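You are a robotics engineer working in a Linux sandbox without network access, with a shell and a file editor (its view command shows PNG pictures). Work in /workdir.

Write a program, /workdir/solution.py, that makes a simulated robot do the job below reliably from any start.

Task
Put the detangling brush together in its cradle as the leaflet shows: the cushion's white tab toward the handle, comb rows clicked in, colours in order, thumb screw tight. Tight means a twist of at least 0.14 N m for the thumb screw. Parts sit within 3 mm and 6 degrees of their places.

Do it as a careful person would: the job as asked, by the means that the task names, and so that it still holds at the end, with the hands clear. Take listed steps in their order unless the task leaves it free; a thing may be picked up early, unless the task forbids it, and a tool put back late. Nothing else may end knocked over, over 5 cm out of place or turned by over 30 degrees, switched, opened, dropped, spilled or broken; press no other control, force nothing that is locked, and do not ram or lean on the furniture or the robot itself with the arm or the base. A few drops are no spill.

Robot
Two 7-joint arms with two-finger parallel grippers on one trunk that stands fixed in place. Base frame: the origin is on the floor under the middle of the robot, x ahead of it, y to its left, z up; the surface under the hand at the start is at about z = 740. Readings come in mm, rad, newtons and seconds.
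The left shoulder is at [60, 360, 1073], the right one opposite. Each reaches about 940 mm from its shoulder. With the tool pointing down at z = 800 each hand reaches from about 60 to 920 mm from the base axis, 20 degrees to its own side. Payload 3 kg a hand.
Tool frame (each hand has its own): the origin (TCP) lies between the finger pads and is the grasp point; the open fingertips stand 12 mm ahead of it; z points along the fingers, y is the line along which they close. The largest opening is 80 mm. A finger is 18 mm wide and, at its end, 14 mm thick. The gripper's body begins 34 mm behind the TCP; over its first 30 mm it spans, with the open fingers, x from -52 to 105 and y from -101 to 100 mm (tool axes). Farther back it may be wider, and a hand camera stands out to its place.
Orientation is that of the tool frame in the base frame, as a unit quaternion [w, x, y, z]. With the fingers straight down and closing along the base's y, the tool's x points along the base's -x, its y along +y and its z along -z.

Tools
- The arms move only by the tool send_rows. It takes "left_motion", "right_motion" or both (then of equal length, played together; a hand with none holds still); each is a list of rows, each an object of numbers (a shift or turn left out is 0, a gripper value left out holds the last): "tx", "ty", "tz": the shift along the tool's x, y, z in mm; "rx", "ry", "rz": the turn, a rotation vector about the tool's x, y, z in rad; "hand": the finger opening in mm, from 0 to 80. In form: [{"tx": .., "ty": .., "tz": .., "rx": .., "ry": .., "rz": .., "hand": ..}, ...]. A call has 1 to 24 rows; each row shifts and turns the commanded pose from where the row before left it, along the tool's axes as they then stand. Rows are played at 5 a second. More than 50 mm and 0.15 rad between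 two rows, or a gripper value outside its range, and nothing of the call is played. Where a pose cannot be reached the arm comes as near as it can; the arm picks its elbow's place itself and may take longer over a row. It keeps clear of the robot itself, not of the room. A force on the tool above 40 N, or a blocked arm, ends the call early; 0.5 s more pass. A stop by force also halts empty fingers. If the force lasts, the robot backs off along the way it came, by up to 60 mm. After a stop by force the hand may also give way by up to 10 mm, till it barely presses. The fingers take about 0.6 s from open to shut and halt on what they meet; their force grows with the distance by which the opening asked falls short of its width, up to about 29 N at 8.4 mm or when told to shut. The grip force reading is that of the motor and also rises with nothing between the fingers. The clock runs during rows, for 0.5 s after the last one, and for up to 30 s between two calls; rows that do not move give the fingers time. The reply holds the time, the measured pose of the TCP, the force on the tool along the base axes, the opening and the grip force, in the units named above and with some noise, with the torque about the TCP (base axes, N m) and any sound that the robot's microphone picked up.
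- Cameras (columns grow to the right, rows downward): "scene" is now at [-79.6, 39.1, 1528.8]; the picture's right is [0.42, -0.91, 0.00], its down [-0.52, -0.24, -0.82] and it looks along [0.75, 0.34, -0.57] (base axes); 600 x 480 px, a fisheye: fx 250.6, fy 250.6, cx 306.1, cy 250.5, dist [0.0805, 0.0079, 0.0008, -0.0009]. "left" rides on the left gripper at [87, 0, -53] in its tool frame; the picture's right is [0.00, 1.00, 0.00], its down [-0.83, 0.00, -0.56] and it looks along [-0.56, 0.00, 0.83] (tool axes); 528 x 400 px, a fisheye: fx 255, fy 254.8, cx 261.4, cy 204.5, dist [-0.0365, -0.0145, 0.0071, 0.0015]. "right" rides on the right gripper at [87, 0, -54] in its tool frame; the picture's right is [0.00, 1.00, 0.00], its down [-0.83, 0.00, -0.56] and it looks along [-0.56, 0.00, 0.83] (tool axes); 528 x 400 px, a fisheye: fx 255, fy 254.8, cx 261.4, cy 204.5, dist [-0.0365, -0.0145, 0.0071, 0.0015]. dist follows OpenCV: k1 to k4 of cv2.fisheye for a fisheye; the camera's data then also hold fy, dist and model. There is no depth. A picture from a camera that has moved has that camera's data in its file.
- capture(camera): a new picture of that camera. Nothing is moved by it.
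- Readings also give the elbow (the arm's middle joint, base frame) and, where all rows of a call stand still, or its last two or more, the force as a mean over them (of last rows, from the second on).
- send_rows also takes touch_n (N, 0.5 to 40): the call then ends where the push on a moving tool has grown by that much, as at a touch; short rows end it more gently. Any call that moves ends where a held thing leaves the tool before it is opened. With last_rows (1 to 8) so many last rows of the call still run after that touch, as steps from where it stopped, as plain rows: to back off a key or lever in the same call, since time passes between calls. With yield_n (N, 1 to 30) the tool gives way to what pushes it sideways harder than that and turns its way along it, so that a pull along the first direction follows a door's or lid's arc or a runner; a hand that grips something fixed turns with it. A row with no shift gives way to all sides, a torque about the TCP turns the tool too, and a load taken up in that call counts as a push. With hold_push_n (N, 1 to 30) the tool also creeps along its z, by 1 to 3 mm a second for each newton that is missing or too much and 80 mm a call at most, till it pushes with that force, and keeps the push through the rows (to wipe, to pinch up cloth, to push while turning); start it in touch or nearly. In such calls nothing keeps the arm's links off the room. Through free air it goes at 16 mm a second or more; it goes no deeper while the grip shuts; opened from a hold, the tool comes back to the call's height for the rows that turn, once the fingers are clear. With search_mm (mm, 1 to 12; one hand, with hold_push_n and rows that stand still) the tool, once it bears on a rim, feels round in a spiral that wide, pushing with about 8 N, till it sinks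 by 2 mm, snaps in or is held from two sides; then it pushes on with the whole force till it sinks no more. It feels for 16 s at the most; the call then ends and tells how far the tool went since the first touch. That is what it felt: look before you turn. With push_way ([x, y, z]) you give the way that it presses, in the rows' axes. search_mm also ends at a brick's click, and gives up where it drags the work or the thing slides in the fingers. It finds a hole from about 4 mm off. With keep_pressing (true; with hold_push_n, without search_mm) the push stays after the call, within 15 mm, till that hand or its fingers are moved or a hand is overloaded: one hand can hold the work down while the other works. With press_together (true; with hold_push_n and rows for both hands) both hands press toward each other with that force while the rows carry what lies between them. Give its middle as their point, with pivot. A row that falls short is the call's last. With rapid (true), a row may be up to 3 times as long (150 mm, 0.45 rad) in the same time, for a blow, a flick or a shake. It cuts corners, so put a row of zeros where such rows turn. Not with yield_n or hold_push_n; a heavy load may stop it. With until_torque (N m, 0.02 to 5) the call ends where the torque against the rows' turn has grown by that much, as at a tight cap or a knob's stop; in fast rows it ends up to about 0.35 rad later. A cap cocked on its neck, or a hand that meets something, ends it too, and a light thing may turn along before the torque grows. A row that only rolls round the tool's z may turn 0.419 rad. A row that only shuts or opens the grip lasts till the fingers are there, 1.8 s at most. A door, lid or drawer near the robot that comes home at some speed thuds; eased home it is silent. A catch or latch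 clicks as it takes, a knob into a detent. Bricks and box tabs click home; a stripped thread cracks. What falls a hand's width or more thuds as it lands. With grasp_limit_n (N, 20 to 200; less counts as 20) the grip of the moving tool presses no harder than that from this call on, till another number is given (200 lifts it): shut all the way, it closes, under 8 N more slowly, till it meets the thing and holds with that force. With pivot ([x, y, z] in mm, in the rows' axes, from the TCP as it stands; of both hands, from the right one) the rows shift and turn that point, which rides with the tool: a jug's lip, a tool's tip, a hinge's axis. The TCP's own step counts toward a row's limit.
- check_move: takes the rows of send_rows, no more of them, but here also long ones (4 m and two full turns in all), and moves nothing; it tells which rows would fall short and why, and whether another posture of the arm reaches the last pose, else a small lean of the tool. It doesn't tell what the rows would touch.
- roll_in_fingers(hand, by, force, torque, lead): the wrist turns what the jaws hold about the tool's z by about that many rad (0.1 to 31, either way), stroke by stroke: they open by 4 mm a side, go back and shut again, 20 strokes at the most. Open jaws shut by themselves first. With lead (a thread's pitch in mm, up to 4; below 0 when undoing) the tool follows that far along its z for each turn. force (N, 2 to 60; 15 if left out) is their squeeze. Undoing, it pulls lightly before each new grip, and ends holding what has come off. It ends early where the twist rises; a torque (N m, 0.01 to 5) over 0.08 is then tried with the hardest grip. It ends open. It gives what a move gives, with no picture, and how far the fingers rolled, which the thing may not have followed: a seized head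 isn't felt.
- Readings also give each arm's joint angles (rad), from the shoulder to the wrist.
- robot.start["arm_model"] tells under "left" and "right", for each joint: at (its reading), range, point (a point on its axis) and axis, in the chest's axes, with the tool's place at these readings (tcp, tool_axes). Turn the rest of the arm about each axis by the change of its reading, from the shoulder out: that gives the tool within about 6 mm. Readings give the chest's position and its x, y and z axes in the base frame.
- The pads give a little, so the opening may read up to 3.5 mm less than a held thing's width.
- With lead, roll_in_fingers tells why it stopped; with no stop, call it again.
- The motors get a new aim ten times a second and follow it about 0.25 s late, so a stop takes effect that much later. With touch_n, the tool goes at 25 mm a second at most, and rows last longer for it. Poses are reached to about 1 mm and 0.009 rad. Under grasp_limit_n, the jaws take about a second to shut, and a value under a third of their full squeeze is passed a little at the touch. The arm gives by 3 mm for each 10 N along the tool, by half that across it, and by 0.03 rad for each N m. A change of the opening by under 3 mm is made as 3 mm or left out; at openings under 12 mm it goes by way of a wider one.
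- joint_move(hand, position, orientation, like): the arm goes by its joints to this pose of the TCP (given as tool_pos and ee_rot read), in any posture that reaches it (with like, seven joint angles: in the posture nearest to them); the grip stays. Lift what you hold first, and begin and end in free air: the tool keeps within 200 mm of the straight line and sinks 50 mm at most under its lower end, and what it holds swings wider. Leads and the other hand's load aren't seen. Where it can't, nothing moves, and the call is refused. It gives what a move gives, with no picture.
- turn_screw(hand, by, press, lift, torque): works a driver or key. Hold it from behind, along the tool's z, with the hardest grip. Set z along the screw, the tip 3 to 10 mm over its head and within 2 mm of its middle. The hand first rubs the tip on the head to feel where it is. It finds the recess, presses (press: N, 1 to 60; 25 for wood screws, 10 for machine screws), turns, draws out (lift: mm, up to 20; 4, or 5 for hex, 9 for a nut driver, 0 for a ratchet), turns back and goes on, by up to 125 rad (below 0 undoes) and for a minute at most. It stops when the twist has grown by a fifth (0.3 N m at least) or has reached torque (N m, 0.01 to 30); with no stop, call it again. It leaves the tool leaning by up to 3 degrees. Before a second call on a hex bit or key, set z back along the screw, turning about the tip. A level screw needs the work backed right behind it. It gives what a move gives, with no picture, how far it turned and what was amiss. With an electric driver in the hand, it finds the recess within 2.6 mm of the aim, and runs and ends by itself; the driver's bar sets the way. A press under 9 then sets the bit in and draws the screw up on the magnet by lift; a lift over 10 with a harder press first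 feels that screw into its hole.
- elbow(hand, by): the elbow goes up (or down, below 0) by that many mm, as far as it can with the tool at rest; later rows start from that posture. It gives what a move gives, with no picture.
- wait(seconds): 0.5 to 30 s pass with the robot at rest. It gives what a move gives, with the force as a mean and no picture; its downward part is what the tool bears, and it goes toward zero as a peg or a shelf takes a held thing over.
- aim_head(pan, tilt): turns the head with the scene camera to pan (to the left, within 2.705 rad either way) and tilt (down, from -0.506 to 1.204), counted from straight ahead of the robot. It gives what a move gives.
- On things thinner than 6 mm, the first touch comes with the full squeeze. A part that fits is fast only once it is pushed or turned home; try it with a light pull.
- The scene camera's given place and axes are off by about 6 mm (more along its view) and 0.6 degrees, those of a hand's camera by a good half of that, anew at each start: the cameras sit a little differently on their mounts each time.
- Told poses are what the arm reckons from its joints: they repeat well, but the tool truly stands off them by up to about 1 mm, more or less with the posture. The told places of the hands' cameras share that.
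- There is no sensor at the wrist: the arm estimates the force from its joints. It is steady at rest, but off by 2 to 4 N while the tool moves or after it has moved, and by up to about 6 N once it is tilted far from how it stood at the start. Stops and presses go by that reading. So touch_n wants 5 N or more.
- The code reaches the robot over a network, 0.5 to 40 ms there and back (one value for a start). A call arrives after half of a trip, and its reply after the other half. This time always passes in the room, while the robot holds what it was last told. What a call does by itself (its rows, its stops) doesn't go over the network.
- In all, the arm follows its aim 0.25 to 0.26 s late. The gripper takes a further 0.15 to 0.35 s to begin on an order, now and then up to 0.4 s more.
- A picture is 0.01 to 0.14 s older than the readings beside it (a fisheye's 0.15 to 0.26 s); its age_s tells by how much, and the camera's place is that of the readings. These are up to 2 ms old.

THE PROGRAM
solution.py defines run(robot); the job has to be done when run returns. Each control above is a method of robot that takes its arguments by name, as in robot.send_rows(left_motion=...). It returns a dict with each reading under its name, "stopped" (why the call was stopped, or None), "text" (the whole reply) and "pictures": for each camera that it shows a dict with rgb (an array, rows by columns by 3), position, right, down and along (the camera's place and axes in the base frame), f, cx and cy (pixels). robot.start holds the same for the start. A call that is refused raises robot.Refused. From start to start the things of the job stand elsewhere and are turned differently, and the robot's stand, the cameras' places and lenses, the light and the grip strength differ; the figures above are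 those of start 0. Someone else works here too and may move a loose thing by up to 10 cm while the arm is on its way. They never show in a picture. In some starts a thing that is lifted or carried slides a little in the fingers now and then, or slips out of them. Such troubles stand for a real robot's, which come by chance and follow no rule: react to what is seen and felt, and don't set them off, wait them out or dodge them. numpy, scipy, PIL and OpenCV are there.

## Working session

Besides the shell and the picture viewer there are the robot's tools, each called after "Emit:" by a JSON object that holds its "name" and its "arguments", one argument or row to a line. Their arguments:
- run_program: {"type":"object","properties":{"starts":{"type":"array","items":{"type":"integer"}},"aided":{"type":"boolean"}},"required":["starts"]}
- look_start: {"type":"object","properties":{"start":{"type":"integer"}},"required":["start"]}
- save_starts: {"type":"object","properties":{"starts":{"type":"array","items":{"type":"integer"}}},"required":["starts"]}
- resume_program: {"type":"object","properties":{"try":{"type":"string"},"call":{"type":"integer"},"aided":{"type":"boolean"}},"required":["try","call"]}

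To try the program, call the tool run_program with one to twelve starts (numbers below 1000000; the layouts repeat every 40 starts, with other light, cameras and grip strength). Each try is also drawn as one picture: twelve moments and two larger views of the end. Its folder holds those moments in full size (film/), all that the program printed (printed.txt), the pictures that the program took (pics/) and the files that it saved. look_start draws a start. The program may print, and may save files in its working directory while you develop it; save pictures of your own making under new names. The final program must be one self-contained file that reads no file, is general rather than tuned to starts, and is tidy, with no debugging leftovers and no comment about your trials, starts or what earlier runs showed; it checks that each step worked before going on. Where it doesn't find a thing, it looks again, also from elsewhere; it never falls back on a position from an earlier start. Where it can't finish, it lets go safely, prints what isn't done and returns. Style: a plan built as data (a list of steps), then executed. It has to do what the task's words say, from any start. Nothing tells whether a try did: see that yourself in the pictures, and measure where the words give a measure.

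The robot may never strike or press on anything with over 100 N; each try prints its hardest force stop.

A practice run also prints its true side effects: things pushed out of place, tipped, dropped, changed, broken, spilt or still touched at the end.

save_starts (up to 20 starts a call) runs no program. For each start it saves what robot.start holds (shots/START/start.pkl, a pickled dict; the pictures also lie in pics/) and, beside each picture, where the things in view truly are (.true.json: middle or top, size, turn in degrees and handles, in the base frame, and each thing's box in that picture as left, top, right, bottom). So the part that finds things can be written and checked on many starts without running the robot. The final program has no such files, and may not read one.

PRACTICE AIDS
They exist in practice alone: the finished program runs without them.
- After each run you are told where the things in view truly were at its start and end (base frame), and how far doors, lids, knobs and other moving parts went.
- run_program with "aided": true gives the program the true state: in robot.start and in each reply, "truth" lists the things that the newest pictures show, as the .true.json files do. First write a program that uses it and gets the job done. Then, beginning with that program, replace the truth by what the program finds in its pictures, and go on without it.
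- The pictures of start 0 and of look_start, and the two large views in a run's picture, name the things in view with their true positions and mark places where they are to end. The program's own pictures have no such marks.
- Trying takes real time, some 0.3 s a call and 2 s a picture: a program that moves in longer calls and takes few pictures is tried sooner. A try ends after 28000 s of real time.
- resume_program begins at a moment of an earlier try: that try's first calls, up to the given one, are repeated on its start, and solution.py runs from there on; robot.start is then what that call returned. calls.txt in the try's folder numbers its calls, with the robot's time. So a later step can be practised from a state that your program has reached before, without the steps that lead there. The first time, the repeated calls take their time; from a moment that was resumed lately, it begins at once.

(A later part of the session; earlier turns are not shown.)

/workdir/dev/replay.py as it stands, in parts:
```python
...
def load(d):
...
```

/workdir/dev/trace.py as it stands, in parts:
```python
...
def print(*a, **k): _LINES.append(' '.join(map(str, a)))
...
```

```bash
cd /workdir && cat dev/src/h_job*; cat dev/replay.py dev/dims.py dev/lib.py; cat /tmp/d.py
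```

```text
# ---------------------------------------------------------------- the work

TOUCH = 6.0                 # N: the push at which a careful descent ends
HOVER = 30.0                # height over a grasp from which the last look is taken
TRAVEL_GAP = 15.0           # height kept over all things on the way
STROKE = 80.0               # degrees that the screw is turned in one stroke
RUN_IN, TIGHT = 0.18, 0.22  # N m: the twists at which the screw is taken as seated, and then as tight


def raised(tool, level):
    return shifted(tool, UP * max(0.0, level - tool[2, 3]))


class Job:
    """The two arms at the bench; one works at a time and the other waits aside."""

    def __init__(self, robot):
        self.robot, self.bench = robot, Bench()
        readings = dict(robot.start)
        self.arms = [Arm(robot, name, readings) for name in ('right', 'left')]
        self.held = None        # the move whose part is in the hand; its grasp is kept up to date

    # ---- getting about

    def park(self, arm):
        aside = upright([350, 450 * arm.side, self.bench.table + 310], 0)
        if not near(arm.tool, aside, 20, 10):
            arm.go(raised(arm.aim, self.bench.table + 160))
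            arm.go(aside)

    def use(self, arm):
        self.arm = arm
        for other in self.arms:
            if other is not arm:
                self.park(other)

    def travel(self, goal, opening=None):
        """Rise, cross over all that is on the table, and come down to a pose."""
        arm = self.arm
        points = [GRIPPER_POINTS, finger_points(arm.opening), finger_points(opening or arm.opening)]
        if self.held:
            points.append(apply(inverse(self.held.grasp), self.held.part.shape.skin[0]))
        points, relief = np.vstack(points), Relief(self.bench, self.bench.things(), TALL_CLUTTER)
        level = TRAVEL_GAP + max(tool[2, 3] - relief.clearance(apply(tool, points), 10)
                                 for tool in arm.path(arm.aim, goal, 10))
        if level > arm.aim[2, 3]:
            arm.go(raised(arm.aim, level), step=15)
        arm.go(raised(goal, level), opening=opening)
        if level > goal[2, 3]:
            arm.go(goal, step=5, touch_n=TOUCH + 2)
        if not near(arm.tool, goal, 4, 3):
            raise Stopped('the hand fell short of its pose')

    def descend(self, goal, slow=6.0):
        """Go down to a pose, the last mm slowly, or till a touch; returns the height left."""
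        if self.arm.aim[2, 3] > goal[2, 3] + slow + 2:
            self.arm.go(shifted(goal, UP * slow), step=3, touch_n=TOUCH)
        self.arm.move(goal, step=1, touch_n=TOUCH)
        return self.arm.tool[2, 3] - goal[2, 3]

    # ---- looking

    def look(self):
        self.arm.send(REST * 2)
        return self.arm.look()

    def viewpoint(self, place, distance, twist):
        """A tool pose that far from a place and pointing at it, leaning as little as the reach allows."""
        way = heading(place - self.arm.shoulder)
        for lean in range(0, 50, 10):
            rotation = turn('z', way) @ turn('y', -lean) @ turn('z', -twist * self.arm.side) @ DOWN
            tool = pose(place - distance * rotation[:, 2], rotation)
            if self.arm.reaches(tool):
                break
        return self.within_reach(tool)

    def within_reach(self, tool):
        inward = unit((self.arm.shoulder - tool[:3, 3]) * (1, 1, 0))
        return next(pulled for pulled in (shifted(tool, inward * by) for by in range(0, 600, 5))
                    if self.arm.reaches(pulled, 10))

    def look_near(self, place, distance, twist):
        """A view of a place by the nearer arm, from high enough to clear all things."""
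        self.use(min(self.arms, key=lambda arm: np.linalg.norm((place - arm.shoulder)[:2]) + 30 * arm.side))
        tool = self.viewpoint(place, distance, twist)
        room = Relief(self.bench, self.bench.things(), TALL_CLUTTER).room(tool, 80, 10)
        self.travel(shifted(tool, UP * max(0.0, TRAVEL_GAP - room)), 80)
        return self.look()

    def overview(self, centre, height=275.0):
        """Views of the table's near and far part on this arm's side."""
        views = []
        for ahead in (-90, 70):
            place = [centre[0] + ahead, centre[1] + 20 + 130 * self.arm.side, self.bench.table + height]
            self.arm.go(raised(self.arm.aim, place[2]))
            self.arm.go(self.within_reach(upright(place, 0, 12)), opening=80)
            views.append(self.look())
        return views

    def circle_brush(self):
        """Close views of the brush from all round, which tell how the camera sits on its mount."""
        place = self.bench.back.pose[:3, 3] + UP * 75
        views = []
        for twist, tilt in ((-85, 0), (0, 0), (60, 22), (60, -18), (100, 0), (165, 0)):
            self.arm.go(self.within_reach(upright(place, heading(place - self.arm.shoulder) - twist * self.arm.side, tilt)))
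            views.append(self.look())
        return views

    def calibrate(self, views, height_slack):
        back = Thing(BACK, self.bench.back.pose, [5, 5, height_slack, 0.003, 0.003, 0.05])
        fit(back, views, reaches=(12, 8, 5, 3, 2, 1.5, 1.5), mount_slack=[4, 4, 4, 0.008, 0.008, 0.008])
        if np.mean([back.support(view) for view in views]) < 0.4:
            raise Stopped('the close views of the brush do not agree')
        self.bench.back.pose = back.pose

    def feel_height(self):
        """Touch the floor of the pocket with the shut fingers, which gives the table's height."""
        bench, arm = self.bench, self.arm
        floor = upright(apply(bench.back.pose, UP * (POCKET_FLOOR + 12)), heading(bench.back.pose[:3, 0]) + 180)
        arm.go(shifted(floor, UP * 30), opening=0, rest=3)
        height = self.descend(shifted(floor, UP * -8), 14) - 8
        arm.go(shifted(floor, UP * 50))
        if abs(height) > 7:
            raise Stopped('the pocket was not felt where it was seen')
        bench.table = bench.back.pose[2, 3] + height
        bench.back.pose = shifted(bench.back.pose, UP * height)

    def survey(self):
        """Find the brush, calibrate both cameras on it, and find all else."""
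        bench, right, left = self.bench, *self.arms
        ahead = np.array([600.0, 0.0, bench.table])
        if not bench.find(bench.back, [arm.look() for arm in self.arms], ahead, (350, 500)):
            views = [view for arm in self.arms for view in (self.use(arm) or self.overview(ahead))]
            if not bench.find(bench.back, views, ahead, (350, 500)):
                raise Stopped('the brush was not seen')
        wide, close = [], {}
        for arm in (left, right):
            self.use(arm)
            wide += self.overview(bench.back.middle)
            close[arm] = self.circle_brush()
        self.calibrate(close[right], 3.0)
        self.feel_height()
        for arm in (left, right):
            self.calibrate(close[arm], 0.01)
        bench.take_stock(wide)

    def seek(self, part):
        """Look for a part round the place where it last was, then all over the table."""
        bench = self.bench
        for twist in (0, 90) if part.place is not None else ():
            view = self.look_near(part.place, 150, twist)
            bench.observe(view)
            if bench.find(part, [view], part.place, (170, 170)):
                return
        for height in (275.0, 200.0):
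            for arm in self.arms:
                self.use(arm)
                views = self.overview(bench.back.middle, height)
                if bench.find(part, views):
                    return
        raise Stopped(f'the {part.name} was not seen')

    def inspect(self, part):
        """Look at a part from close by, from two sides."""
        for twist in (0, 75):
            if part.pose is not None:
                self.bench.observe(self.look_near(part.middle, 70, twist), part)
        part.sure = part.pose is not None

    # ---- handling

    def pick(self, move):
        """Take a part; False if a last look shows that it no longer lies as planned."""
        part, planned = move.part, move.part.pose
        self.use(move.arm)
        self.travel(shifted(planned @ move.grasp, UP * HOVER), move.width + 2 * move.margin)
        self.bench.observe(self.look(), part)
        if (part.pose is None or not near(part.pose @ move.grasp, planned @ move.grasp, 3, 6)
                or not Planner(self.bench, self.arms, part).has_room(part.pose, move, move.margin - 1)):
            return False
        tool = part.pose @ move.grasp
        part.failed.append(move.grasp)
        part.sure, part.views = False, []
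        self.arm.go(shifted(tool, UP * (HOVER - 4)))
        if self.descend(tool) > 1.5:
            raise Stopped(f'the fingers met something at the {part.name}')
        self.arm.grip(0)
        if not -5 < self.arm.opening - move.width < 2.5:
            self.arm.grip(move.width + 2 * move.margin)
            raise Stopped(f'the fingers did not close on the {part.name} as expected')
        part.failed.pop()
        self.held = move._replace(grasp=inverse(part.pose) @ self.arm.tool)
        part.forget()
        return True

    def let_go(self, where, rise=HOVER):
        """Open the hand on a part that stands at this pose, and rise from it."""
        move, self.held = self.held, None
        move.part.pose, move.part.sure = where, True
        self.arm.grip(move.width + 8)
        self.arm.go(shifted(self.arm.aim, UP * rise), step=10)

    def put_down(self, goal):
        tool = goal @ self.held.grasp
        self.travel(shifted(tool, UP * 12))
        self.descend(shifted(tool, UP * -2), 10)
        self.let_go(laid_flat(self.held.part.kind, goal, self.bench.table))

    def sight_seat(self):
        """Fit the held part and its seat to one picture; returns the tool's pose with the part at home."""
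        bench, part, view = self.bench, self.held.part, self.look()
        held = Thing(part.shape, view.tool @ inverse(self.held.grasp), [2, 2, 2, 0.02, 0.1, 0.02], view.tool[:3, :3])
        if fit(held, [view], bench.things(), (8, 5, 3, 2, 1.5)).support(view, bench.things()) < 0.3:
            raise Stopped(f'the {part.name} is not in the fingers as it was taken')
        self.held = self.held._replace(grasp=inverse(held.pose) @ view.tool)
        bench.refit_brush(view, held)
        home = min((bench.home(part) @ pose(rotation=twin) for twin in twins(part.kind.symmetry)),
                   key=lambda home: gap(home, self.held.goal)[1])
        return home @ self.held.grasp

    def insert(self):
        """Bring the held part over its seat, aim it by two looks, lower it and push it home."""
        arm, part = self.arm, self.held.part
        self.travel(shifted(self.held.goal @ self.held.grasp, UP * 42))
        tool = self.sight_seat()
        arm.go(shifted(tool, UP * 42))
        arm.go(shifted(tool, UP * (part.kind.entry + 6)), step=3, touch_n=TOUCH)
        tool = self.sight_seat()
        arm.go(shifted(tool, UP * (part.kind.entry + 4)))
        down = list(map(float, -tool[2, :3]))
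        if self.descend(shifted(tool, UP * -2), 20) > 5:
            reply = arm.send(REST * 5, hold_push_n=part.kind.push, push_way=down, search_mm=3)
        else:
            reply = arm.send(REST * 6, hold_push_n=part.kind.push, push_way=down)
        if part.kind.clicks and 'snap' not in reply['text']:
            reply = arm.send(REST * 8, hold_push_n=30, push_way=down)
            if 'snap' not in reply['text']:
                raise Stopped(f'the {part.name} did not click in')
        if arm.tool[2, 3] - tool[2, 3] > 2.5:
            raise Stopped(f'the {part.name} did not go home')
        self.let_go(tool @ inverse(self.held.grasp), 40)
        self.bench.check_fitted(part, self.look())

    def fit_part(self, name):
        """Move a part, and whatever is in its way, till it sits in its place."""
        part = self.bench.parts[name]
        for _ in range(14):
            if part.pose is None:
                self.seek(part)
            if not part.sure:
                self.inspect(part)
                continue
            move = next_move(self.bench, self.arms, part)
            if move is None:
                part.sure = False
                raise Stopped(f'there is no room to take the {name}')
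            if not move.part.sure:
                self.inspect(move.part)
            elif self.pick(move):
                self.insert() if move.purpose == 'fit' else self.put_down(move.goal)
            if part.fitted:
                return
        raise Stopped(f'the {name} did not get to its place')

    def tighten(self, name):
        """Turn the screw in by short strokes, which keep the fingers clear of the comb rows."""
        bench, screw = self.bench, self.bench.parts[name]
        middle = heading(bench.back.pose[:3, 0]) + 180
        top = bench.home(screw)[:3, 3] + UP * 16
        self.use(next(arm for arm in self.arms if arm.reaches(upright(top, middle + STROKE / 2))))
        self.travel(upright(top + UP * 12, middle + STROKE / 2), 33)
        self.arm.go(upright(top, middle + STROKE / 2), step=2, touch_n=TOUCH)
        twists, sunk = [RUN_IN, TIGHT], 0.0
        while twists:
            if sunk > 2 * THREAD_LENGTH:
                raise Stopped(f'the {name} turns without getting tight')
            self.arm.go(upright(top - UP * min(sunk, THREAD_LENGTH), middle + STROKE / 2), opening=33)
            reply = self.arm.call('roll_in_fingers', hand=self.arm.name, by=float(np.radians(STROKE)), force=15,
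                                  torque=twists[0], lead=THREAD_PITCH)
            if 'twist at the wrist rose' in reply['text']:
                twists.pop(0)
            sunk += THREAD_PITCH * STROKE / 360
        self.arm.go(shifted(self.arm.aim, UP * 40), step=10)

    def recover(self):
        """After a step went wrong: rise clear, and lay down what the hand still holds."""
        arm, move = self.arm, self.held
        arm.move(shifted(arm.aim, UP * 25), step=10)
        if move and arm.opening < move.width - 6:
            self.held, move.part.place = None, np.append(arm.tool[:2, 3], self.bench.table)
        elif move:
            planner = Planner(self.bench, self.arms, move.part)
            move = planner.placing([move], planner.free_poses(arm.tool @ inverse(move.grasp), STAGE))
            self.put_down(move.goal)

    def withdraw(self):
        for arm in self.arms:
            self.park(arm)


PLAN = [
    ('find the parts', Job.survey),
    ('put the cushion in, tab toward the handle', Job.fit_part, 'cushion'),
    *[(f'click the {colour} comb row in', Job.fit_part, f'{colour} row') for colour in ROW_COLOURS],
    ('lay the frame on', Job.fit_part, 'frame'),
    ('set the thumb screw in its hole', Job.fit_part, 'thumb screw'),
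    ('tighten the thumb screw', Job.tighten, 'thumb screw'),
]
ATTEMPTS = 6


def run(robot):
    job = Job(robot)
    for number, (words, action, *arguments) in enumerate(PLAN):
        for _ in range(ATTEMPTS):
            try:
                action(job, *arguments)
                break
            except (Stopped, robot.Refused) as trouble:
                print(f'{words}: {trouble}')
                job.recover()
        else:
            print('Not done: ' + '; '.join(step[0] for step in PLAN[number:]))
            break
    job.withdraw()
"""replay a logged run offline: R=load(dir); views by call number"""
import sys; sys.path.insert(0,'/workdir/dev')
from lib import *
np.set_printoptions(suppress=True,linewidth=200)
def load(d):
    d=d if '/' in d else glob.glob(f'/workdir/runs/{d}')[0]
    L=pickle.load(open(d+'/log.pkl','rb'))
    files=dict(zip([i for i,l in enumerate(L) if l[0]=='capture'],sorted((f for f in glob.glob(d+'/pics/*.png') if '/000_' not in f),key=lambda f:int(os.path.basename(f).split('_')[0]))))
    class Robot:
        replay=1
        class Refused(Exception): pass
        class Over(BaseException): pass
        def __init__(s): s.n=0; s.log=L; s.dir=d; s.start=s.full(0); s.stop=10**9
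        def full(s,n):
            r=dict(L[n][2]); r['pictures']={k:dict(v,rgb=cv2.imread(files[n] if n else f'{d}/pics/000_{k}.png')[...,::-1].copy()) for k,v in r['pictures'].items()}; return r
        def view(s,n,mount=None):
            r=s.full(n); cam=L[n][1]['camera']; r={**next(l[2] for l in L[n::-1] if cam+'_ee_rot' in l[2]),**r}; return View(r['pictures'][cam],tool_of(r,cam),r[cam+'_opening'],np.zeros(6) if mount is None else mount)
        def __getattr__(s,name):
            def call(**a):
                s.n+=1
                if s.n>=min(len(L),s.stop+1) or L[s.n][0]!=name: raise s.Over(f'at {s.n}: {name}')
                return s.full(s.n)
            return call
    return Robot()
def upto(d,n):
    """the Job as it stood when call n had been answered and the next call was asked for"""
    R=load(d); R.stop=n; J=Job(R)
    try:
        for words,action,*a in PLAN:
            for _ in range(ATTEMPTS):
                try: action(J,*a); break
                except Stopped as e: print('  ',R.n,words,e); J.recover()
    except R.Over as e: print('replay ended',e)
    return J,R
def mounts_of(d):
    """quick: calibrate only"""
    import types
    R=load(d); J=Job(R); J.bench.take_stock=lambda v:None; J.survey(); return J,R
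def states(d):
    R=load(d); return R,pickle.load(open(R.dir+'/state.pkl','rb'))
def bench_at(R,S,n):
    s=S[n]; B=Bench()
    for k,p in s['poses'].items():
        B.parts[k].pose=p; B.parts[k].fitted=k in s['fitted']; B.parts[k].views=[view_at(R,S,m,n) for m in s['views'][k] if m]
    for k in ('table','leaflet','clutter','large','wood'): setattr(B,k,s[k])
    return B
def view_at(R,S,n,now=None):
    cam=R.log[n][1]['camera']; last=max(m for m in S if R.log[m][1]['camera']==cam)
    v=R.view(n,S[last]['mount']); v.n=n; return v
from replay import *
from scipy.spatial import cKDTree
def dims(f,p,samples,reaches=(3,3,2,2,1.5,1.5),psig=1.0,spacing=2.0,fixed=()):
    """samples: [view,pose,slack,axes,others]"""
    keys=[k for k in p if k not in fixed]; K=len(keys)
    for reach in reaches:
        n=K+6*len(samples); A=np.zeros((n,n)); b=np.zeros(n); A[:K,:K]=np.eye(K)/psig**2
        S=Shape(f(p),spacing); pert={q:Shape(f({**p,q:p[q]+1e-3}),spacing) for q in keys}
        for i,(v,P,s,ax,others) in enumerate(samples):
            o=K+6*i; A[o:o+6,o:o+6]+=np.diag(np.array(s,float)**-2.)
            pts,N,F,W=match_edges(v,Thing(S,P),others,reach)
            if not len(pts): continue
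            res=lambda pts,P=P:((v.project(apply(P,pts))-F)*N).sum(1)
            r=res(pts); J=np.zeros((len(r),n)); pr=np.diag([.01]*3+[1e-4]*3)
            for j in range(6): J[:,o+j]=(res(pts,nudged(P,pr[j],ax))-r)/pr[j,j]
            eye=apply(inverse(P),v.camera()[:3,3])
            for k,q in enumerate(keys):
                c=np.vstack([pert[q].points]+[bl.flanks(eye,spacing)[0] for bl in pert[q].blocks if bl.radius and not bl.cut])
                d,ii=cKDTree(c).query(pts); J[:,k]=np.where(d<.02,(res(c[ii])-r)/1e-3,0)
            w=W/(1+(r/(.4*reach))**2)**2; A+=J.T@(J*w[:,None]); b-=J.T@(r*w)
        x=np.linalg.solve(A,b)
        for k,q in enumerate(keys): p[q]+=x[k]
        for i,s in enumerate(samples): s[1]=nudged(s[1],x[K+6*i:K+6*i+6],s[3])
    print({k:round(float(v),2) for k,v in p.items()}); return Shape(f(p),spacing)
"""dev helpers: loads the source parts into one namespace"""
import glob,pickle,json,sys,os
import numpy as np, cv2
ROOT=os.path.dirname(os.path.abspath(__file__))
for f in sorted(glob.glob(ROOT+'/src/*.py')):
    exec(compile(open(f).read(),f,'exec'),globals())
def tool_of(read,h):
    q=read[h+'_ee_rot']; return pose(read[h+'_tool_pos'],Rotation.from_quat([q[1],q[2],q[3],q[0]]).as_matrix())
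def view_of(e,mount):
    return View(e['pic'],tool_of(e['read'],e['cam']),e['read'][e['cam']+'_opening'],mount)
def overlay(view,things,others=(),sc=4,pad=15,crop=None,size=None,found=False):
    pts=[]
    for t in things:
        P,N,F,W=match_edges(view,t,[o for o in (*things,*others) if o is not t],1.5)
        if len(P): pts.append(np.column_stack([view.project(apply(t.pose,P)),F,W]))
    pts=np.vstack(pts) if pts else np.array([[264,200,264,200,0.]])
    if crop is None:
        lo=np.maximum(pts[:,:2].min(0)-pad,0).astype(int); hi=np.minimum(pts[:,:2].max(0)+pad,[527,399]).astype(int)
    else: lo,hi=np.array(crop[:2]),np.array(crop[2:])
    if size: sc=min(size[0]/(hi-lo)[0],size[1]/(hi-lo)[1])
    im=np.clip(view.rgb[lo[1]:hi[1],lo[0]:hi[0],::-1],0,255).astype(np.uint8)
    im=cv2.resize(im,None,fx=sc,fy=sc,interpolation=cv2.INTER_CUBIC)
    for u,v,fu,fv,w in pts:
        ok=w>0.08 and np.hypot(u-fu,v-fv)<1
        cv2.circle(im,(int(((u-lo[0]+.5)*sc-.5)*8),int(((v-lo[1]+.5)*sc-.5)*8)),10,(0,255,0) if ok else (255,255,0) if w<=0.08 else (0,0,255),-1,cv2.LINE_AA,3)
    if size:
        o=np.zeros((size[1],size[0],3),np.uint8); im=im[:size[1],:size[0]]; o[:im.shape[0],:im.shape[1]]=im; im=o
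    return im
def sheet(ims,cols,path='pics/m.png',labels=None):
    ims=[i.copy() for i in ims]
    if labels:
        for i,l in zip(ims,labels): cv2.putText(i,str(l),(3,14),0,0.45,(0,0,0),3); cv2.putText(i,str(l),(3,14),0,0.45,(255,255,255),1)
    while len(ims)%cols: ims.append(ims[0]*0)
    cv2.imwrite(path,np.vstack([np.hstack(ims[i:i+cols]) for i in range(0,len(ims),cols)]))
from dims import *
D=pickle.load(open('/tmp/cush0.pkl','rb'))+pickle.load(open('/tmp/cush3.pkl','rb'))
def f(p): return [Block((0,0),(p['L'],p['W']),(p['z0'],p['h1']),0,'black'),Block((0,0),(p['L2'],p['W2']),(1,p['h2']),0,'black'),Block((p['tc'],0),(6,p['tw']),(p['t0'],p['t1']),0,'white'),Block((p['mc'],0),(p['ml'],p['mw']),(10,p['h2']+.3),0,'white')]+[Block((i*16,0),(p['sw'],p['sl']),(3,p['h2']),0,'black',True) for i in range(-2,3)]
p=dict(L=86.8,W=44.8,z0=0,h1=4.8,L2=82,W2=41,h2=12,tc=45,tw=14.4,t0=2.5,t1=4.7,mc=39,ml=4.2,mw=14.4,sw=7.8,sl=32.8)
sm=[]
for lens,tool,op,M,g in D:
    v=View(lens,tool,op,M); sm.append([v,tool@inverse(g),[2,2,1e-3,1e-4,1e-4,.02],tool[:3,:3],[]])
S=dims(f,p,sm,fixed=('h2',))
for (lens,tool,op,M,g),s in zip(D,sm):
    t=fit(Thing(S,s[1],[2,2,2,.02,.1,.02],s[3]),[s[0]],[],(3,2,1.5))
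    print(pose_step(inverse(tool@inverse(g))@s[1])[:3].round(2),'free',(pose_step(inverse(tool@inverse(g))@t.pose)*[1,1,1,57,57,57]).round(2),round(t.support(s[0]),2))
sheet([overlay(s[0],[Thing(S,s[1])],size=(420,460)) for s in sm[::4]],3)
```

```bash
cd /workdir && sed -i "s#+pickle.load(open('/tmp/cush3.pkl','rb'))##" /tmp/d.py && time ./py /tmp/d.py; ls runs | tail -20
```

```text
{'L': 87.1, 'W': 43.18, 'z0': 0.11, 'h1': 4.99, 'L2': 82.2, 'W2': 39.41, 'h2': 12.0, 'tc': 45.31, 'tw': 14.7, 't0': 4.22, 't1': 4.37, 'mc': 39.61, 'ml': 4.48, 'mw': 14.67, 'sw': 7.37, 'sl': 31.84}
[-0.2  -0.43 -0.  ] free [-0.24 -0.43  0.04  0.03  0.17 -0.01] 0.89
[-0.35 -0.31  0.  ] free [-0.14 -0.29  0.27  0.06  0.1  -0.15] 0.89
[-0.36 -0.44 -0.  ] free [-0.68 -0.51 -0.33  0.37 -0.21  0.26] 0.79
[-0.52 -0.37 -0.  ] free [-0.6  -0.39 -0.16  0.27 -0.18  0.15] 0.79
[ 0.19  0.02 -0.  ] free [ 0.18  0.02  0.03 -0.04  0.15 -0.07] 0.89
[ 0.05  0.16 -0.  ] free [ 0.15  0.17  0.11 -0.04  0.01 -0.04] 0.88
015_start26
016_start10
016_start11
016_start13
016_start16
016_start19
016_start23
016_start25
016_start27
016_start39
016_start5
016_start6
016_start9
017_start0
018_start0
018_start1
018_start2
018_start3
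018_start4
018_start6
real	0m2.907s
user	0m2.578s
sys	0m0.118s
```

View /workdir/pics/m.png

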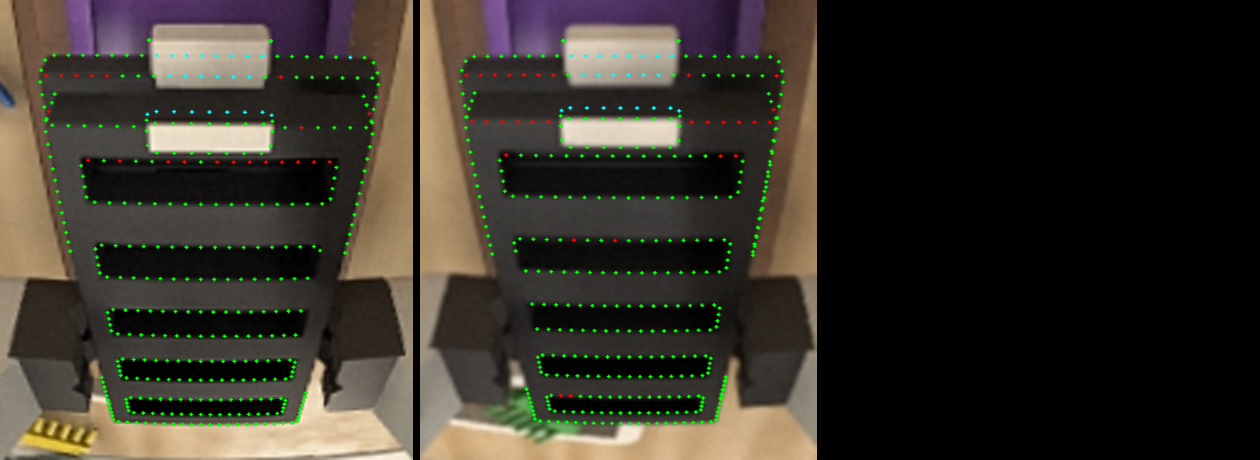

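```bash
cd /workdir && for s in 0 1 2 3 4 6; do echo == $s; grep -A1 "pick fit.*cushion" runs/018_start$s/printed.txt | grep "op " | head -2; done; cat runs/018_start0/printed.txt | cut -c1-230 | head -60; python3 -c "
import json
for o in json.load(open('/workdir/start0/pics/000_right.true.json')) if False else []: pass
"; ls shots/0/pics
```

```text
== 0
   #80 pick -> op 38.4
== 1
   #76 pick -> op 38.5
   #105 pick -> op 38.5
== 2
   #76 pick -> op 38.7
   #105 pick -> op 38.4
== 3
   #91 pick -> op 38.0
   #120 pick -> op 38.0
== 4
   #137 pick -> op 38.6
== 6
   #81 pick -> op 38.1
   #106 pick -> op 38.1
      #62 send_rows {'touch_n': 6.0} [590.7, -31.1, 769.1] F [-0.4, 0.4, 0.9] op 0.0 ['stopped in row 9 (right hand): TOUCH']
   #63 survey -> table 740.10 back [590.6 -31.3 740.1] mounts [array([-0.4, -1.4,  1.9]), array([0.5, 4.8, 4.2])]
     cushion [452.3 117.4 746.2] r0/0 ov 0.87 sup 0.91 nv3 err [-0.7 -0.6  0.2] ttilt 0
     red row [778.4 -87.1 744.2] r0/0 ov 0.75 sup 0.59 nv3 err [ 0.4 -0.1  0.2] ttilt 90
     orange row [763.4 173.5 744.2] r0/0 ov 0.67 sup 0.46 nv3 err [-0.6 -0.5  0.2] ttilt 90
     yellow row [664.  177.8 744.2] r0/0 ov 0.88 sup 0.43 nv3 err [-0.   0.8  0.2] ttilt 90
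     green row [ 755.2 -262.9  744.2] r0/0 ov 0.86 sup 0.57 nv3 err [0.2 0.1 0.2] ttilt 90
     blue row [663.9 -34.8 756.4] r1/0 ov 0.69 sup 0.31 nv3 err [ 0.9 -1.8 12.4] ttilt 90
     frame [674.7  87.7 744.1] r0/0 ov 0.87 sup 0.91 nv3 err [-0.3 -0.3  0.1] ttilt 0
     thumb screw [ 778.7 -181.2  750.5] r0/0 ov 0.57 sup 0.32 nv1 err [11.7  8.8 -0.5] ttilt 90
   #71 inspect -> cushion [452.5 116.9 746.3] r0/0 ov 0.97 sup 0.90 nv3 err [-0.5 -1.1  0.3] ttilt 0
#71 t111 pick fit right w41 m5.0 lean 0 cushion [452.5 116.9 746.3] r0/0 ov 0.97 sup 0.90 nv3 err [-0.5 -1.1  0.3] ttilt 0
   #80 pick -> op 38.4
   #84 sight: inhand [1.91 0.72 1.12] [ 0.3 -1.2 -0.5] back [-0.12 -0.02] seat [0. 0.] home [591.2 -33. ] z 777.5
   #88 sight: inhand [-0.23 -0.16 -0.33] [0.2 0.1 0. ] back [0.18 0.28] seat [0. 0.] home [591.2 -32.5] z 777.2
      #90 send_rows {'touch_n': 6.0} [591.8, -32.0, 778.2] F [0.7, -0.6, 0.0] op 38.4 ['stopped in row 11 (right hand): TOUCH']
      #91 send_rows {'hold_push_n': 10.0} [592.2, -32.2, 775.8] F [-0.5, 0.0, 10.5] op 38.4 []
   #95 check_fitted -> cushion [590.6 -33.4 763.2] r0/0  err [-1.4  1.6  0.2] ttilt 0
   #101 inspect -> red row [778.3 -86.7 744.2] r0/0 ov 0.91 sup 0.78 nv2 err [0.3 0.3 0.2] ttilt 90
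#101 t159 pick shift right w32.5 m5.0 lean 0 red row [778.3 -86.7 744.2] r0/0 ov 0.91 sup 0.78 nv2 err [0.3 0.3 0.2] ttilt 90
   #109 pick -> op 32.3
#116 t187 pick tip right w36.5 m5.0 lean 51 red row [ 420.7 -161.1  744.2] r0/0  err [-0.3 -0.1  0.2] ttilt 90
   #125 pick -> op 36.2
      #130 send_rows {'touch_n': 6.0} [419.9, -172.8, 758.4] F [0.0, -0.7, 1.7] op 36.2 ['stopped in row 11 (right hand): TOUCH']
#132 t212 pick fit right w36.5 m5.0 lean 0 red row [ 420.7 -161.1  756.4] r1/0  err [ 0.7  1.9 -0.6] ttilt 0
   #141 pick -> op 35.8
   #145 sight: inhand [-0.9  -0.71 -0.14] [ 0.1  2.3 -0.4] back [ 0.15 -0.86] seat [0.33 0.54] home [592.2  -0.4] z 783.1
   #149 sight: inhand [0.23 0.4  0.17] [ 0.1 -0.9 -0.4] back [0.36 0.25] seat [0.47 0.54] home [592.2  -0.5] z 783.3
      #152 send_rows {'hold_push_n': 24.0} [592.4, 0.3, 782.7] F [-6.4, -3.3, 23.5] op 35.8 ['heard: snap']
   #156 check_fitted -> red row [591.7  -0.2 776.4] r1/0  err [-0.3  0.8 -0.6] ttilt 0
   #167 inspect -> orange row [763.6 173.4 744.2] r0/0 ov 0.41 sup 0.68 nv3 err [-0.4 -0.6  0.2] ttilt 90
#167 t265 pick shift left w32.5 m5.0 lean 0 orange row [763.6 173.4 744.2] r0/0 ov 0.41 sup 0.68 nv3 err [-0.4 -0.6  0.2] ttilt 90
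   #176 pick -> op 32.3
      #181 send_rows {'touch_n': 6.0} [422.9, -161.9, 753.3] F [-0.4, -1.1, 1.2] op 32.3 ['stopped in row 11 (left hand): TOUCH']
#183 t300 pick tip right w36.5 m5.0 lean 51 orange row [ 421.2 -161.7  744.2] r0/0  err [-0.8  0.3  0.2] ttilt 90
   #192 pick -> op 36.2
      #197 send_rows {'touch_n': 6.0} [422.3, -173.1, 758.7] F [-0.8, -0.5, 0.8] op 36.2 ['stopped in row 11 (right hand): TOUCH']
#199 t328 pick fit right w36.5 m5.0 lean 0 orange row [ 421.2 -161.7  756.4] r1/0  err [-0.8  1.3 -0.6] ttilt 0
   #208 pick -> op 35.8
   #212 sight: inhand [-0.98 -0.87  0.03] [ 0.2  1.3 -0.1] back [-0.2   0.15] seat [0.48 0.37] home [591.9 -16.5] z 783.1
   #216 sight: inhand [ 0.18 -0.21 -0.14] [ 0.   0.4 -0. ] back [-0.1  -0.13] seat [0.28 0.45] home [592.2 -16.1] z 782.9
      #218 send_rows {'touch_n': 6.0} [592.3, -15.9, 784.4] F [0.2, -0.2, 1.9] op 35.8 ['stopped in row 15 (right hand): TOUCH']
      #219 send_rows {'hold_push_n': 24.0} [592.2, -15.1, 782.7] F [-6.0, -4.8, 23.3] op 35.8 ['heard: snap']
   #223 check_fitted -> orange row [591.5 -16.  776.4] r1/0  err [-0.5 -0.  -0.6] ttilt 0
   #234 inspect -> yellow row [663.6 176.6 744.2] r0/0 ov 0.89 sup 0.95 nv2 err [-0.4 -0.4  0.2] ttilt 90
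#234 t375 pick shift right w36.5 m5.0 lean 10 yellow row [663.6 176.6 744.2] r0/0 ov 0.89 sup 0.95 nv2 err [-0.4 -0.4  0.2] ttilt 90
   #244 pick -> op 36.2
      #249 send_rows {'touch_n': 6.0} [422.2, -164.0, 755.8] F [0.8, -0.5, 0.3] op 36.2 ['stopped in row 11 (right hand): TOUCH']
#251 t413 pick tip right w36.5 m5.0 lean 51 yellow row [ 420.9 -161.7  744.2] r0/0  err [ 0.9 -1.7  0.2] ttilt 90
   #257 pick -> REPLAN yellow row [ 419.2 -159.1  744.2] r0/0 ov 1.00 sup 0.93 nv1 err [-0.8  0.9  0.2] ttilt 90
#257 t422 pick tip right w36.5 m5.0 lean 51 yellow row [ 419.2 -159.1  744.2] r0/0 ov 1.00 sup 0.93 nv1 err [-0.8  0.9  0.2] ttilt 90
   #264 pick -> op 36.2
      #269 send_rows {'touch_n': 6.0} [425.5, -169.5, 758.9] F [-0.9, -0.4, 1.9] op 36.2 ['stopped in row 10 (right hand): TOUCH']
#271 t443 pick fit right w36.5 m5.0 lean 0 yellow row [ 419.2 -159.1  756.4] r1/0  err [-1.8  1.9 -0.6] ttilt 0
   #280 pick -> op 35.8
   #284 sight: inhand [ 0.52 -0.31  0.06] [0.3 0.8 0.2] back [0.37 0.1 ] seat [-0.1   0.53] home [592.2 -30.6] z 782.9
   #288 sight: inhand [ 0.29 -0.4  -0.5 ] [0.1 0.4 0.1] back [-0.29 -0.08] seat [-0.1   0.54] home [592.4 -30.2] z 782.4
      #290 send_rows {'touch_n': 6.0} [592.3, -30.3, 784.3] F [0.9, -0.4, 0.8] op 35.8 ['stopped in row 16 (right hand): TOUCH']
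      #291 send_rows {'hold_push_n': 24.0} [592.2, -29.7, 782.7] F [-6.0, -4.7, 24.2] op 35.8 ['heard: snap']
   #295 check_fitted -> yellow row [591.5 -31.6 776.3] r1/0  err [-0.5  0.4 -0.7] ttilt 0
000_left.json
000_left.png
000_left.true.json
000_right.json
000_right.png
000_right.true.json
000_scene.json
000_scene.png
000_scene.true.json
```

```bash
cd /workdir && grep -n -i "force\|40 N" runs/018_start2/printed.txt | cut -c1-260 | head; grep -v "^[# ]" runs/018_start[12346]/printed.txt | cut -c1-200; grep -n "screw" runs/018_start2/printed.txt | cut -c1-200 | tail -12
```

```text
63:      #273 send_rows {'touch_n': 6.0} [421.5, -160.9, 753.0] F [-0.7, 1.7, 0.9] op 32.3 ['stops so far: 1, the hardest at 40 N', 'stopped in row 11 (right hand): the force on the tool passed its limit at 40 N (the readings are from after the stop)']
70:      #310 send_rows {'touch_n': 6.0} [592.2, -16.2, 785.1] F [-1.9, -0.5, 2.5] op 35.8 ['stops so far: 1, the hardest at 40 N', 'stopped in row 15 (right hand): TOUCH']
71:      #311 send_rows {'hold_push_n': 24.0} [592.1, -15.7, 783.5] F [-8.5, -4.8, 24.3] op 35.8 ['heard: snap', 'stops so far: 1, the hardest at 40 N']
76:      #338 send_rows {'touch_n': 6.0} [423.8, -164.7, 752.8] F [-0.3, 0.8, 2.5] op 36.2 ['stops so far: 1, the hardest at 40 N', 'stopped in row 10 (left hand): TOUCH']
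83:      #376 send_rows {'touch_n': 6.0} [591.9, -31.2, 793.1] F [-3.0, -0.3, 1.9] op 35.8 ['stops so far: 1, the hardest at 40 N', 'stopped in row 12 (right hand): TOUCH']
84:      #377 send_rows {'hold_push_n': 24.0, 'search_mm': 3} [589.7, -33.4, 786.4] F [-3.2, -1.4, 4.4] op 35.8 ['the right tool went since the first touch: [-2.7, -2.1, -1.2]', 'heard: snap', 'stops so far: 1, the hardest at 40 N', 'stopped in row 5 (right ha
90:      #417 send_rows {'touch_n': 6.0} [442.6, 136.4, 756.5] F [-1.5, 0.8, 2.9] op 55.0 ['stops so far: 1, the hardest at 40 N', 'stopped in row 9 (right hand): TOUCH']
95:      #434 send_rows {'touch_n': 6.0} [421.6, -164.8, 755.9] F [-3.1, 0.0, 2.8] op 35.8 ['stops so far: 1, the hardest at 40 N', 'stopped in row 6 (right hand): TOUCH']
98:      #448 send_rows {'touch_n': 6.0} [422.7, -173.2, 757.5] F [0.2, -1.0, 2.9] op 36.2 ['stops so far: 1, the hardest at 40 N', 'stopped in row 10 (right hand): TOUCH']
103:      #469 send_rows {'touch_n': 6.0} [590.6, -48.3, 784.4] F [-1.1, 0.1, 2.7] op 36.2 ['stops so far: 1, the hardest at 40 N', 'stopped in row 16 (right hand): TOUCH']
runs/018_start1/printed.txt:put the cushion in, tab toward the handle: the cushion does not sit in its place
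runs/018_start1/printed.txt:put the cushion in, tab toward the handle: the cushion does not sit in its place
runs/018_start1/printed.txt:set the thumb screw in its hole: the thumb screw did not get to its place
runs/018_start1/printed.txt:set the thumb screw in its hole: the thumb screw did not get to its place
runs/018_start1/printed.txt:set the thumb screw in its hole: the thumb screw did not get to its place
runs/018_start1/printed.txt:set the thumb screw in its hole: the thumb screw did not get to its place
runs/018_start1/printed.txt:set the thumb screw in its hole: the thumb screw did not get to its place
runs/018_start1/printed.txt:set the thumb screw in its hole: the thumb screw did not get to its place
runs/018_start1/printed.txt:Not done: set the thumb screw in its hole; tighten the thumb screw
runs/018_start1/printed.txt:END calls 841 t 1268 cpu 245
runs/018_start2/printed.txt:put the cushion in, tab toward the handle: the cushion does not sit in its place
runs/018_start2/printed.txt:put the cushion in, tab toward the handle: the cushion does not sit in its place
runs/018_start2/printed.txt:put the cushion in, tab toward the handle: the cushion does not sit in its place
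runs/018_start2/printed.txt:set the thumb screw in its hole: the thumb screw is not in the fingers as it was taken
runs/018_start2/printed.txt:Traceback (most recent call last):
runs/018_start2/printed.txt:<run_path>.Stopped: the thumb screw is not in the fingers as it was taken
runs/018_start2/printed.txt:
runs/018_start2/printed.txt:During handling of the above exception, another exception occurred:
runs/018_start2/printed.txt:
runs/018_start2/printed.txt:Traceback (most recent call last):
runs/018_start2/printed.txt:AttributeError: 'NoneType' object has no attribute 'goal'
runs/018_start2/printed.txt:END calls 597 t 922 cpu 110
runs/018_start3/printed.txt:put the cushion in, tab toward the handle: the cushion does not sit in its place
runs/018_start3/printed.txt:put the cushion in, tab toward the handle: the cushion does not sit in its place
runs/018_start3/printed.txt:lay the frame on: the frame did not go home
runs/018_start3/printed.txt:set the thumb screw in its hole: there is no room to take the thumb screw
runs/018_start3/printed.txt:END calls 743 t 1380 cpu 125
runs/018_start4/printed.txt:find the parts: the close views of the brush do not agree
runs/018_start4/printed.txt:set the thumb screw in its hole: the hand fell short of its pose
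runs/018_start4/printed.txt:END calls 619 t 1163 cpu 81
runs/018_start6/printed.txt:put the cushion in, tab toward the handle: the cushion did not go home
runs/018_start6/printed.txt:put the cushion in, tab toward the handle: the cushion does not sit in its place
runs/018_start6/printed.txt:put the cushion in, tab toward the handle: the cushion does not sit in its place
runs/018_start6/printed.txt:put the cushion in, tab toward the handle: the cushion does not sit in its place
runs/018_start6/printed.txt:put the cushion in, tab toward the handle: the cushion does not sit in its place
runs/018_start6/printed.txt:put the cushion in, tab toward the handle: the cushion does not sit in its place
runs/018_start6/printed.txt:Not done: put the cushion in, tab toward the handle; click the red comb row in; click the orange comb row in; click the yellow comb row in; click the green comb row in; cli
runs/018_start6/printed.txt:END calls 240 t 355 cpu 61
10:     thumb screw [784.6   1.8 751. ] r0/0 ov 0.69 sup 0.65 nv3 err [ 1.6  0.8 -0. ] ttilt 90
126:   #568 inspect -> thumb screw [783.8   0.4 751. ] r0/0 ov 0.57 sup 0.58 nv3 err [ 0.8 -0.6 -0. ] ttilt 90
127:#568 t875 pick shift right w27.5 m5.0 lean 10 thumb screw [783.8   0.4 751. ] r0/0 ov 0.57 sup 0.58 nv3 err [ 0.8 -0.6 -0. ] ttilt 90
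130:#583 t902 pick fit right w21.2 m5.0 lean 55 thumb screw [ 421.2 -161.6  751. ] r0/0  err [ 2.2 -0.6 -0. ] ttilt 90
132:set the thumb screw in its hole: the thumb screw is not in the fingers as it was taken
148:<run_path>.Stopped: the thumb screw is not in the fingers as it was taken
```

```bash
cd /workdir && cat > /tmp/a.py <<'E'
from replay import *
R=load('018_start2'); L=R.log
for n in list(range(269,276))+list(range(370,380)):
    name,a,r=L[n]
    if name=='capture': print(n,'capture'); continue
    h='left' if 'left_motion' in a else 'right'
    rows=a.get(h+'_motion',[])
    print(n,name,len(rows),{k:round(v,2) for k,v in rows[0].items()},{k:v for k,v in a.items() if 'motion' not in k},r['time_s'],r[h+'_tool_pos'],r[h+'_contact_force'],r['stopped'])
print(L[377][2]['text'][:900])
E
./py /tmp/a.py | cut -c1-330; sed -n 78,88p runs/018_start2/printed.txt | cut -c1-200
```

```text
269 send_rows 7 {'tx': -0.0, 'ty': -0.0, 'tz': -13.56, 'rx': 0.0, 'ry': 0.0, 'rz': 0.0} {} 399.7 [709.1, -322.9, 848.1] [0.3, 1.7, 1.8] None
270 send_rows 12 {'tx': -15.2, 'ty': 22.94, 'tz': -0.0, 'rx': -0.0, 'ry': -0.0, 'rz': -0.12} {} 402.7 [421.7, -161.4, 848.6] [-1.1, 0.7, 3.5] None
271 send_rows 17 {'tx': 0.0, 'ty': 0.01, 'tz': 4.94, 'rx': -0.0, 'ry': -0.0, 'rz': -0.0} {'touch_n': 8.0} 406.6 [422.2, -161.0, 765.3] [-0.8, 0.5, 1.2] None
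272 send_rows 2 {'tx': -0.05, 'ty': 0.04, 'tz': 2.12, 'rx': 0.0, 'ry': 0.0, 'rz': -0.0} {'touch_n': 6.0} 407.6 [421.7, -161.4, 760.8] [-0.7, 1.0, 2.1] None
273 send_rows 11 {'tx': 0.01, 'ty': -0.0, 'tz': 0.91, 'rx': 0.0, 'ry': 0.0, 'rz': -0.0} {'touch_n': 6.0} 410.3 [421.5, -160.9, 753.0] [-0.7, 1.7, 0.9] stopped in row 11 (right hand): the force on the tool passed its limit at 40 N (the readings are from after the stop); the commanded pose is now the measured one
274 send_rows 3 {'hand': 40.5} {} 411.8 [421.4, -160.9, 753.1] [-0.7, 1.6, 0.8] None
275 send_rows 3 {'tx': -0.02, 'ty': 0.02, 'tz': -10.0, 'rx': 0.0, 'ry': 0.0, 'rz': 0.0} {} 413.0 [421.7, -161.3, 782.5] [-0.8, 0.0, 1.8] None
370 capture
371 send_rows 1 {'tx': -0.3, 'ty': -0.12, 'tz': -3.13, 'rx': -0.0, 'ry': 0.03, 'rz': 0.0} {} 570.6 [592.3, -32.0, 828.8] [-0.4, -1.2, 1.4] None
372 send_rows 10 {'tx': -0.07, 'ty': 0.02, 'tz': 2.71, 'rx': -0.0, 'ry': -0.0, 'rz': -0.0} {'touch_n': 6.0} 573.2 [592.2, -31.7, 801.3] [-2.8, 1.5, 2.7] None
373 send_rows 2 {'tx': 0.0} {} 574.1 [592.1, -31.5, 801.5] [-2.7, 1.4, 2.6] None
374 capture
375 send_rows 1 {'tx': -0.23, 'ty': -0.05, 'tz': 2.07, 'rx': -0.0, 'ry': -0.02, 'rz': 0.0} {} 575.0 [591.9, -31.0, 799.6] [-0.8, 0.6, 2.3] None
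376 send_rows 16 {'tx': -0.0, 'ty': 0.0, 'tz': 0.94, 'rx': 0.0, 'ry': -0.0, 'rz': 0.0} {'touch_n': 6.0} 578.0 [591.9, -31.2, 793.1] [-3.0, -0.3, 1.9] stopped in row 12 (right hand): the force on the tool changed by as much as was asked; the commanded pose now lies on the row's line, as far along as the tool got
377 send_rows 5 {'tx': 0.0} {'hold_push_n': 24.0, 'push_way': [-0.006134497315429962, 0.0017147198893772, 0.9999797136334255], 'search_mm': 3} 584.9 [589.7, -33.4, 786.4] [-3.2, -1.4, 4.4] stopped in row 5 (right hand): it sank and bears again, or is held from two sides; the commanded pose is now the measured one
378 send_rows 3 {'hand': 44.5} {} 586.5 [589.6, -33.4, 786.5] [-2.6, -1.0, 2.9] None
379 send_rows 4 {'tx': -0.07, 'ty': -0.16, 'tz': -10.0, 'rx': 0.0, 'ry': 0.0, 'rz': 0.0} {} 587.8 [590.0, -33.1, 826.1] [0.1, -0.7, 1.8] None
time_s: 584.9
left_tool_pos: [350.5, 450.0, 1051.4]
left_ee_rot: [0.002, 0.002, 1.0, -0.002]
left_contact_force: [-2.3, -2.0, 0.2]
left_mean force: [-1.26, -0.89, -0.5]
left_ft_torque: [0.01, -0.03, 0.11]
left_opening: 44.2
left_gripper_force: 0.0
left_joint angles: [-2.503, 1.145, 2.325, 2.758, -0.735, 1.417, 0.354]
left_elbow: [-115.9, 565.9, 1255.1]
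right_tool_pos: [589.7, -33.4, 786.4]
right_ee_rot: [0.008, -0.707, 0.707, -0.003]
right_contact_force: [-3.2, -1.4, 4.4]
right_mean force: [-2.44, 0.15, 9.89]
right_ft_torque: [-0.08, -0.14, 0.07]
right_opening: 35.8
right_gripper_force: 26.3
right_joint angles: [-1.817, -0.908, 2.325, 1.866, 0.934, 0.787, -1.578]
right_elbow: [187.9, -99.1, 1223.0]
right joints allow a turn about the tool's z of: [3.665, -2.269]
the right tool went since the first touch: [-2.7, -2.1, -1.2]
chest position: [0.2, 0.2, 1073.0]
chest axes: [[1.0, 0.0, 0.0], 
   #350 pick -> op 36.2
#357 t554 pick fit right w36.5 m5.0 lean 0 yellow row [ 422.  -161.   756.9] r1/0  err [-1.  -0.  -0.1] ttilt 0
   #366 pick -> op 35.8
   #370 sight: inhand [-0.25 -0.08  2.56] [ 0.   1.9 -0.1] back [-0.04 -0.3 ] seat [0.27 0.41] home [591.9 -31.8] z 786.4
   #374 sight: inhand [ 0.59  0.33 -0.06] [ 0.  -1.1  0. ] back [0.32 0.14] seat [0.29 0.53] home [592.  -31.5] z 786.3
      #376 send_rows {'touch_n': 6.0} [591.9, -31.2, 793.1] F [-3.0, -0.3, 1.9] op 35.8 ['stops so far: 1, the hardest at 40 N', 'stopped in row 12 (right hand): TOUCH']
      #377 send_rows {'hold_push_n': 24.0, 'search_mm': 3} [589.7, -33.4, 786.4] F [-3.2, -1.4, 4.4] op 35.8 ['the right tool went since the first touch: [-2.7, -2.1, -1.2]', 'heard: snap', 'stops so 
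   #381 check_fitted -> yellow row [592.7 -31.6 776.9] r1/0  err [ 2.7  1.4 -0.1] ttilt 0
   #392 inspect -> green row [628.3 127.  747.7] r0/15 ov 0.99 sup 0.67 nv3 err [ 0.3 -0.   0.7] ttilt 75
   #402 inspect -> frame [647.1 121.2 744.6] r0/0 ov 0.76 sup 0.62 nv3 err [0.1 0.2 0.6] ttilt 0
#402 t629 pick shift right w56 m5.0 lean 0 frame [647.1 121.2 744.6] r0/0 ov 0.76 sup 0.62 nv3 err [0.1 0.2 0.6] ttilt 0
```

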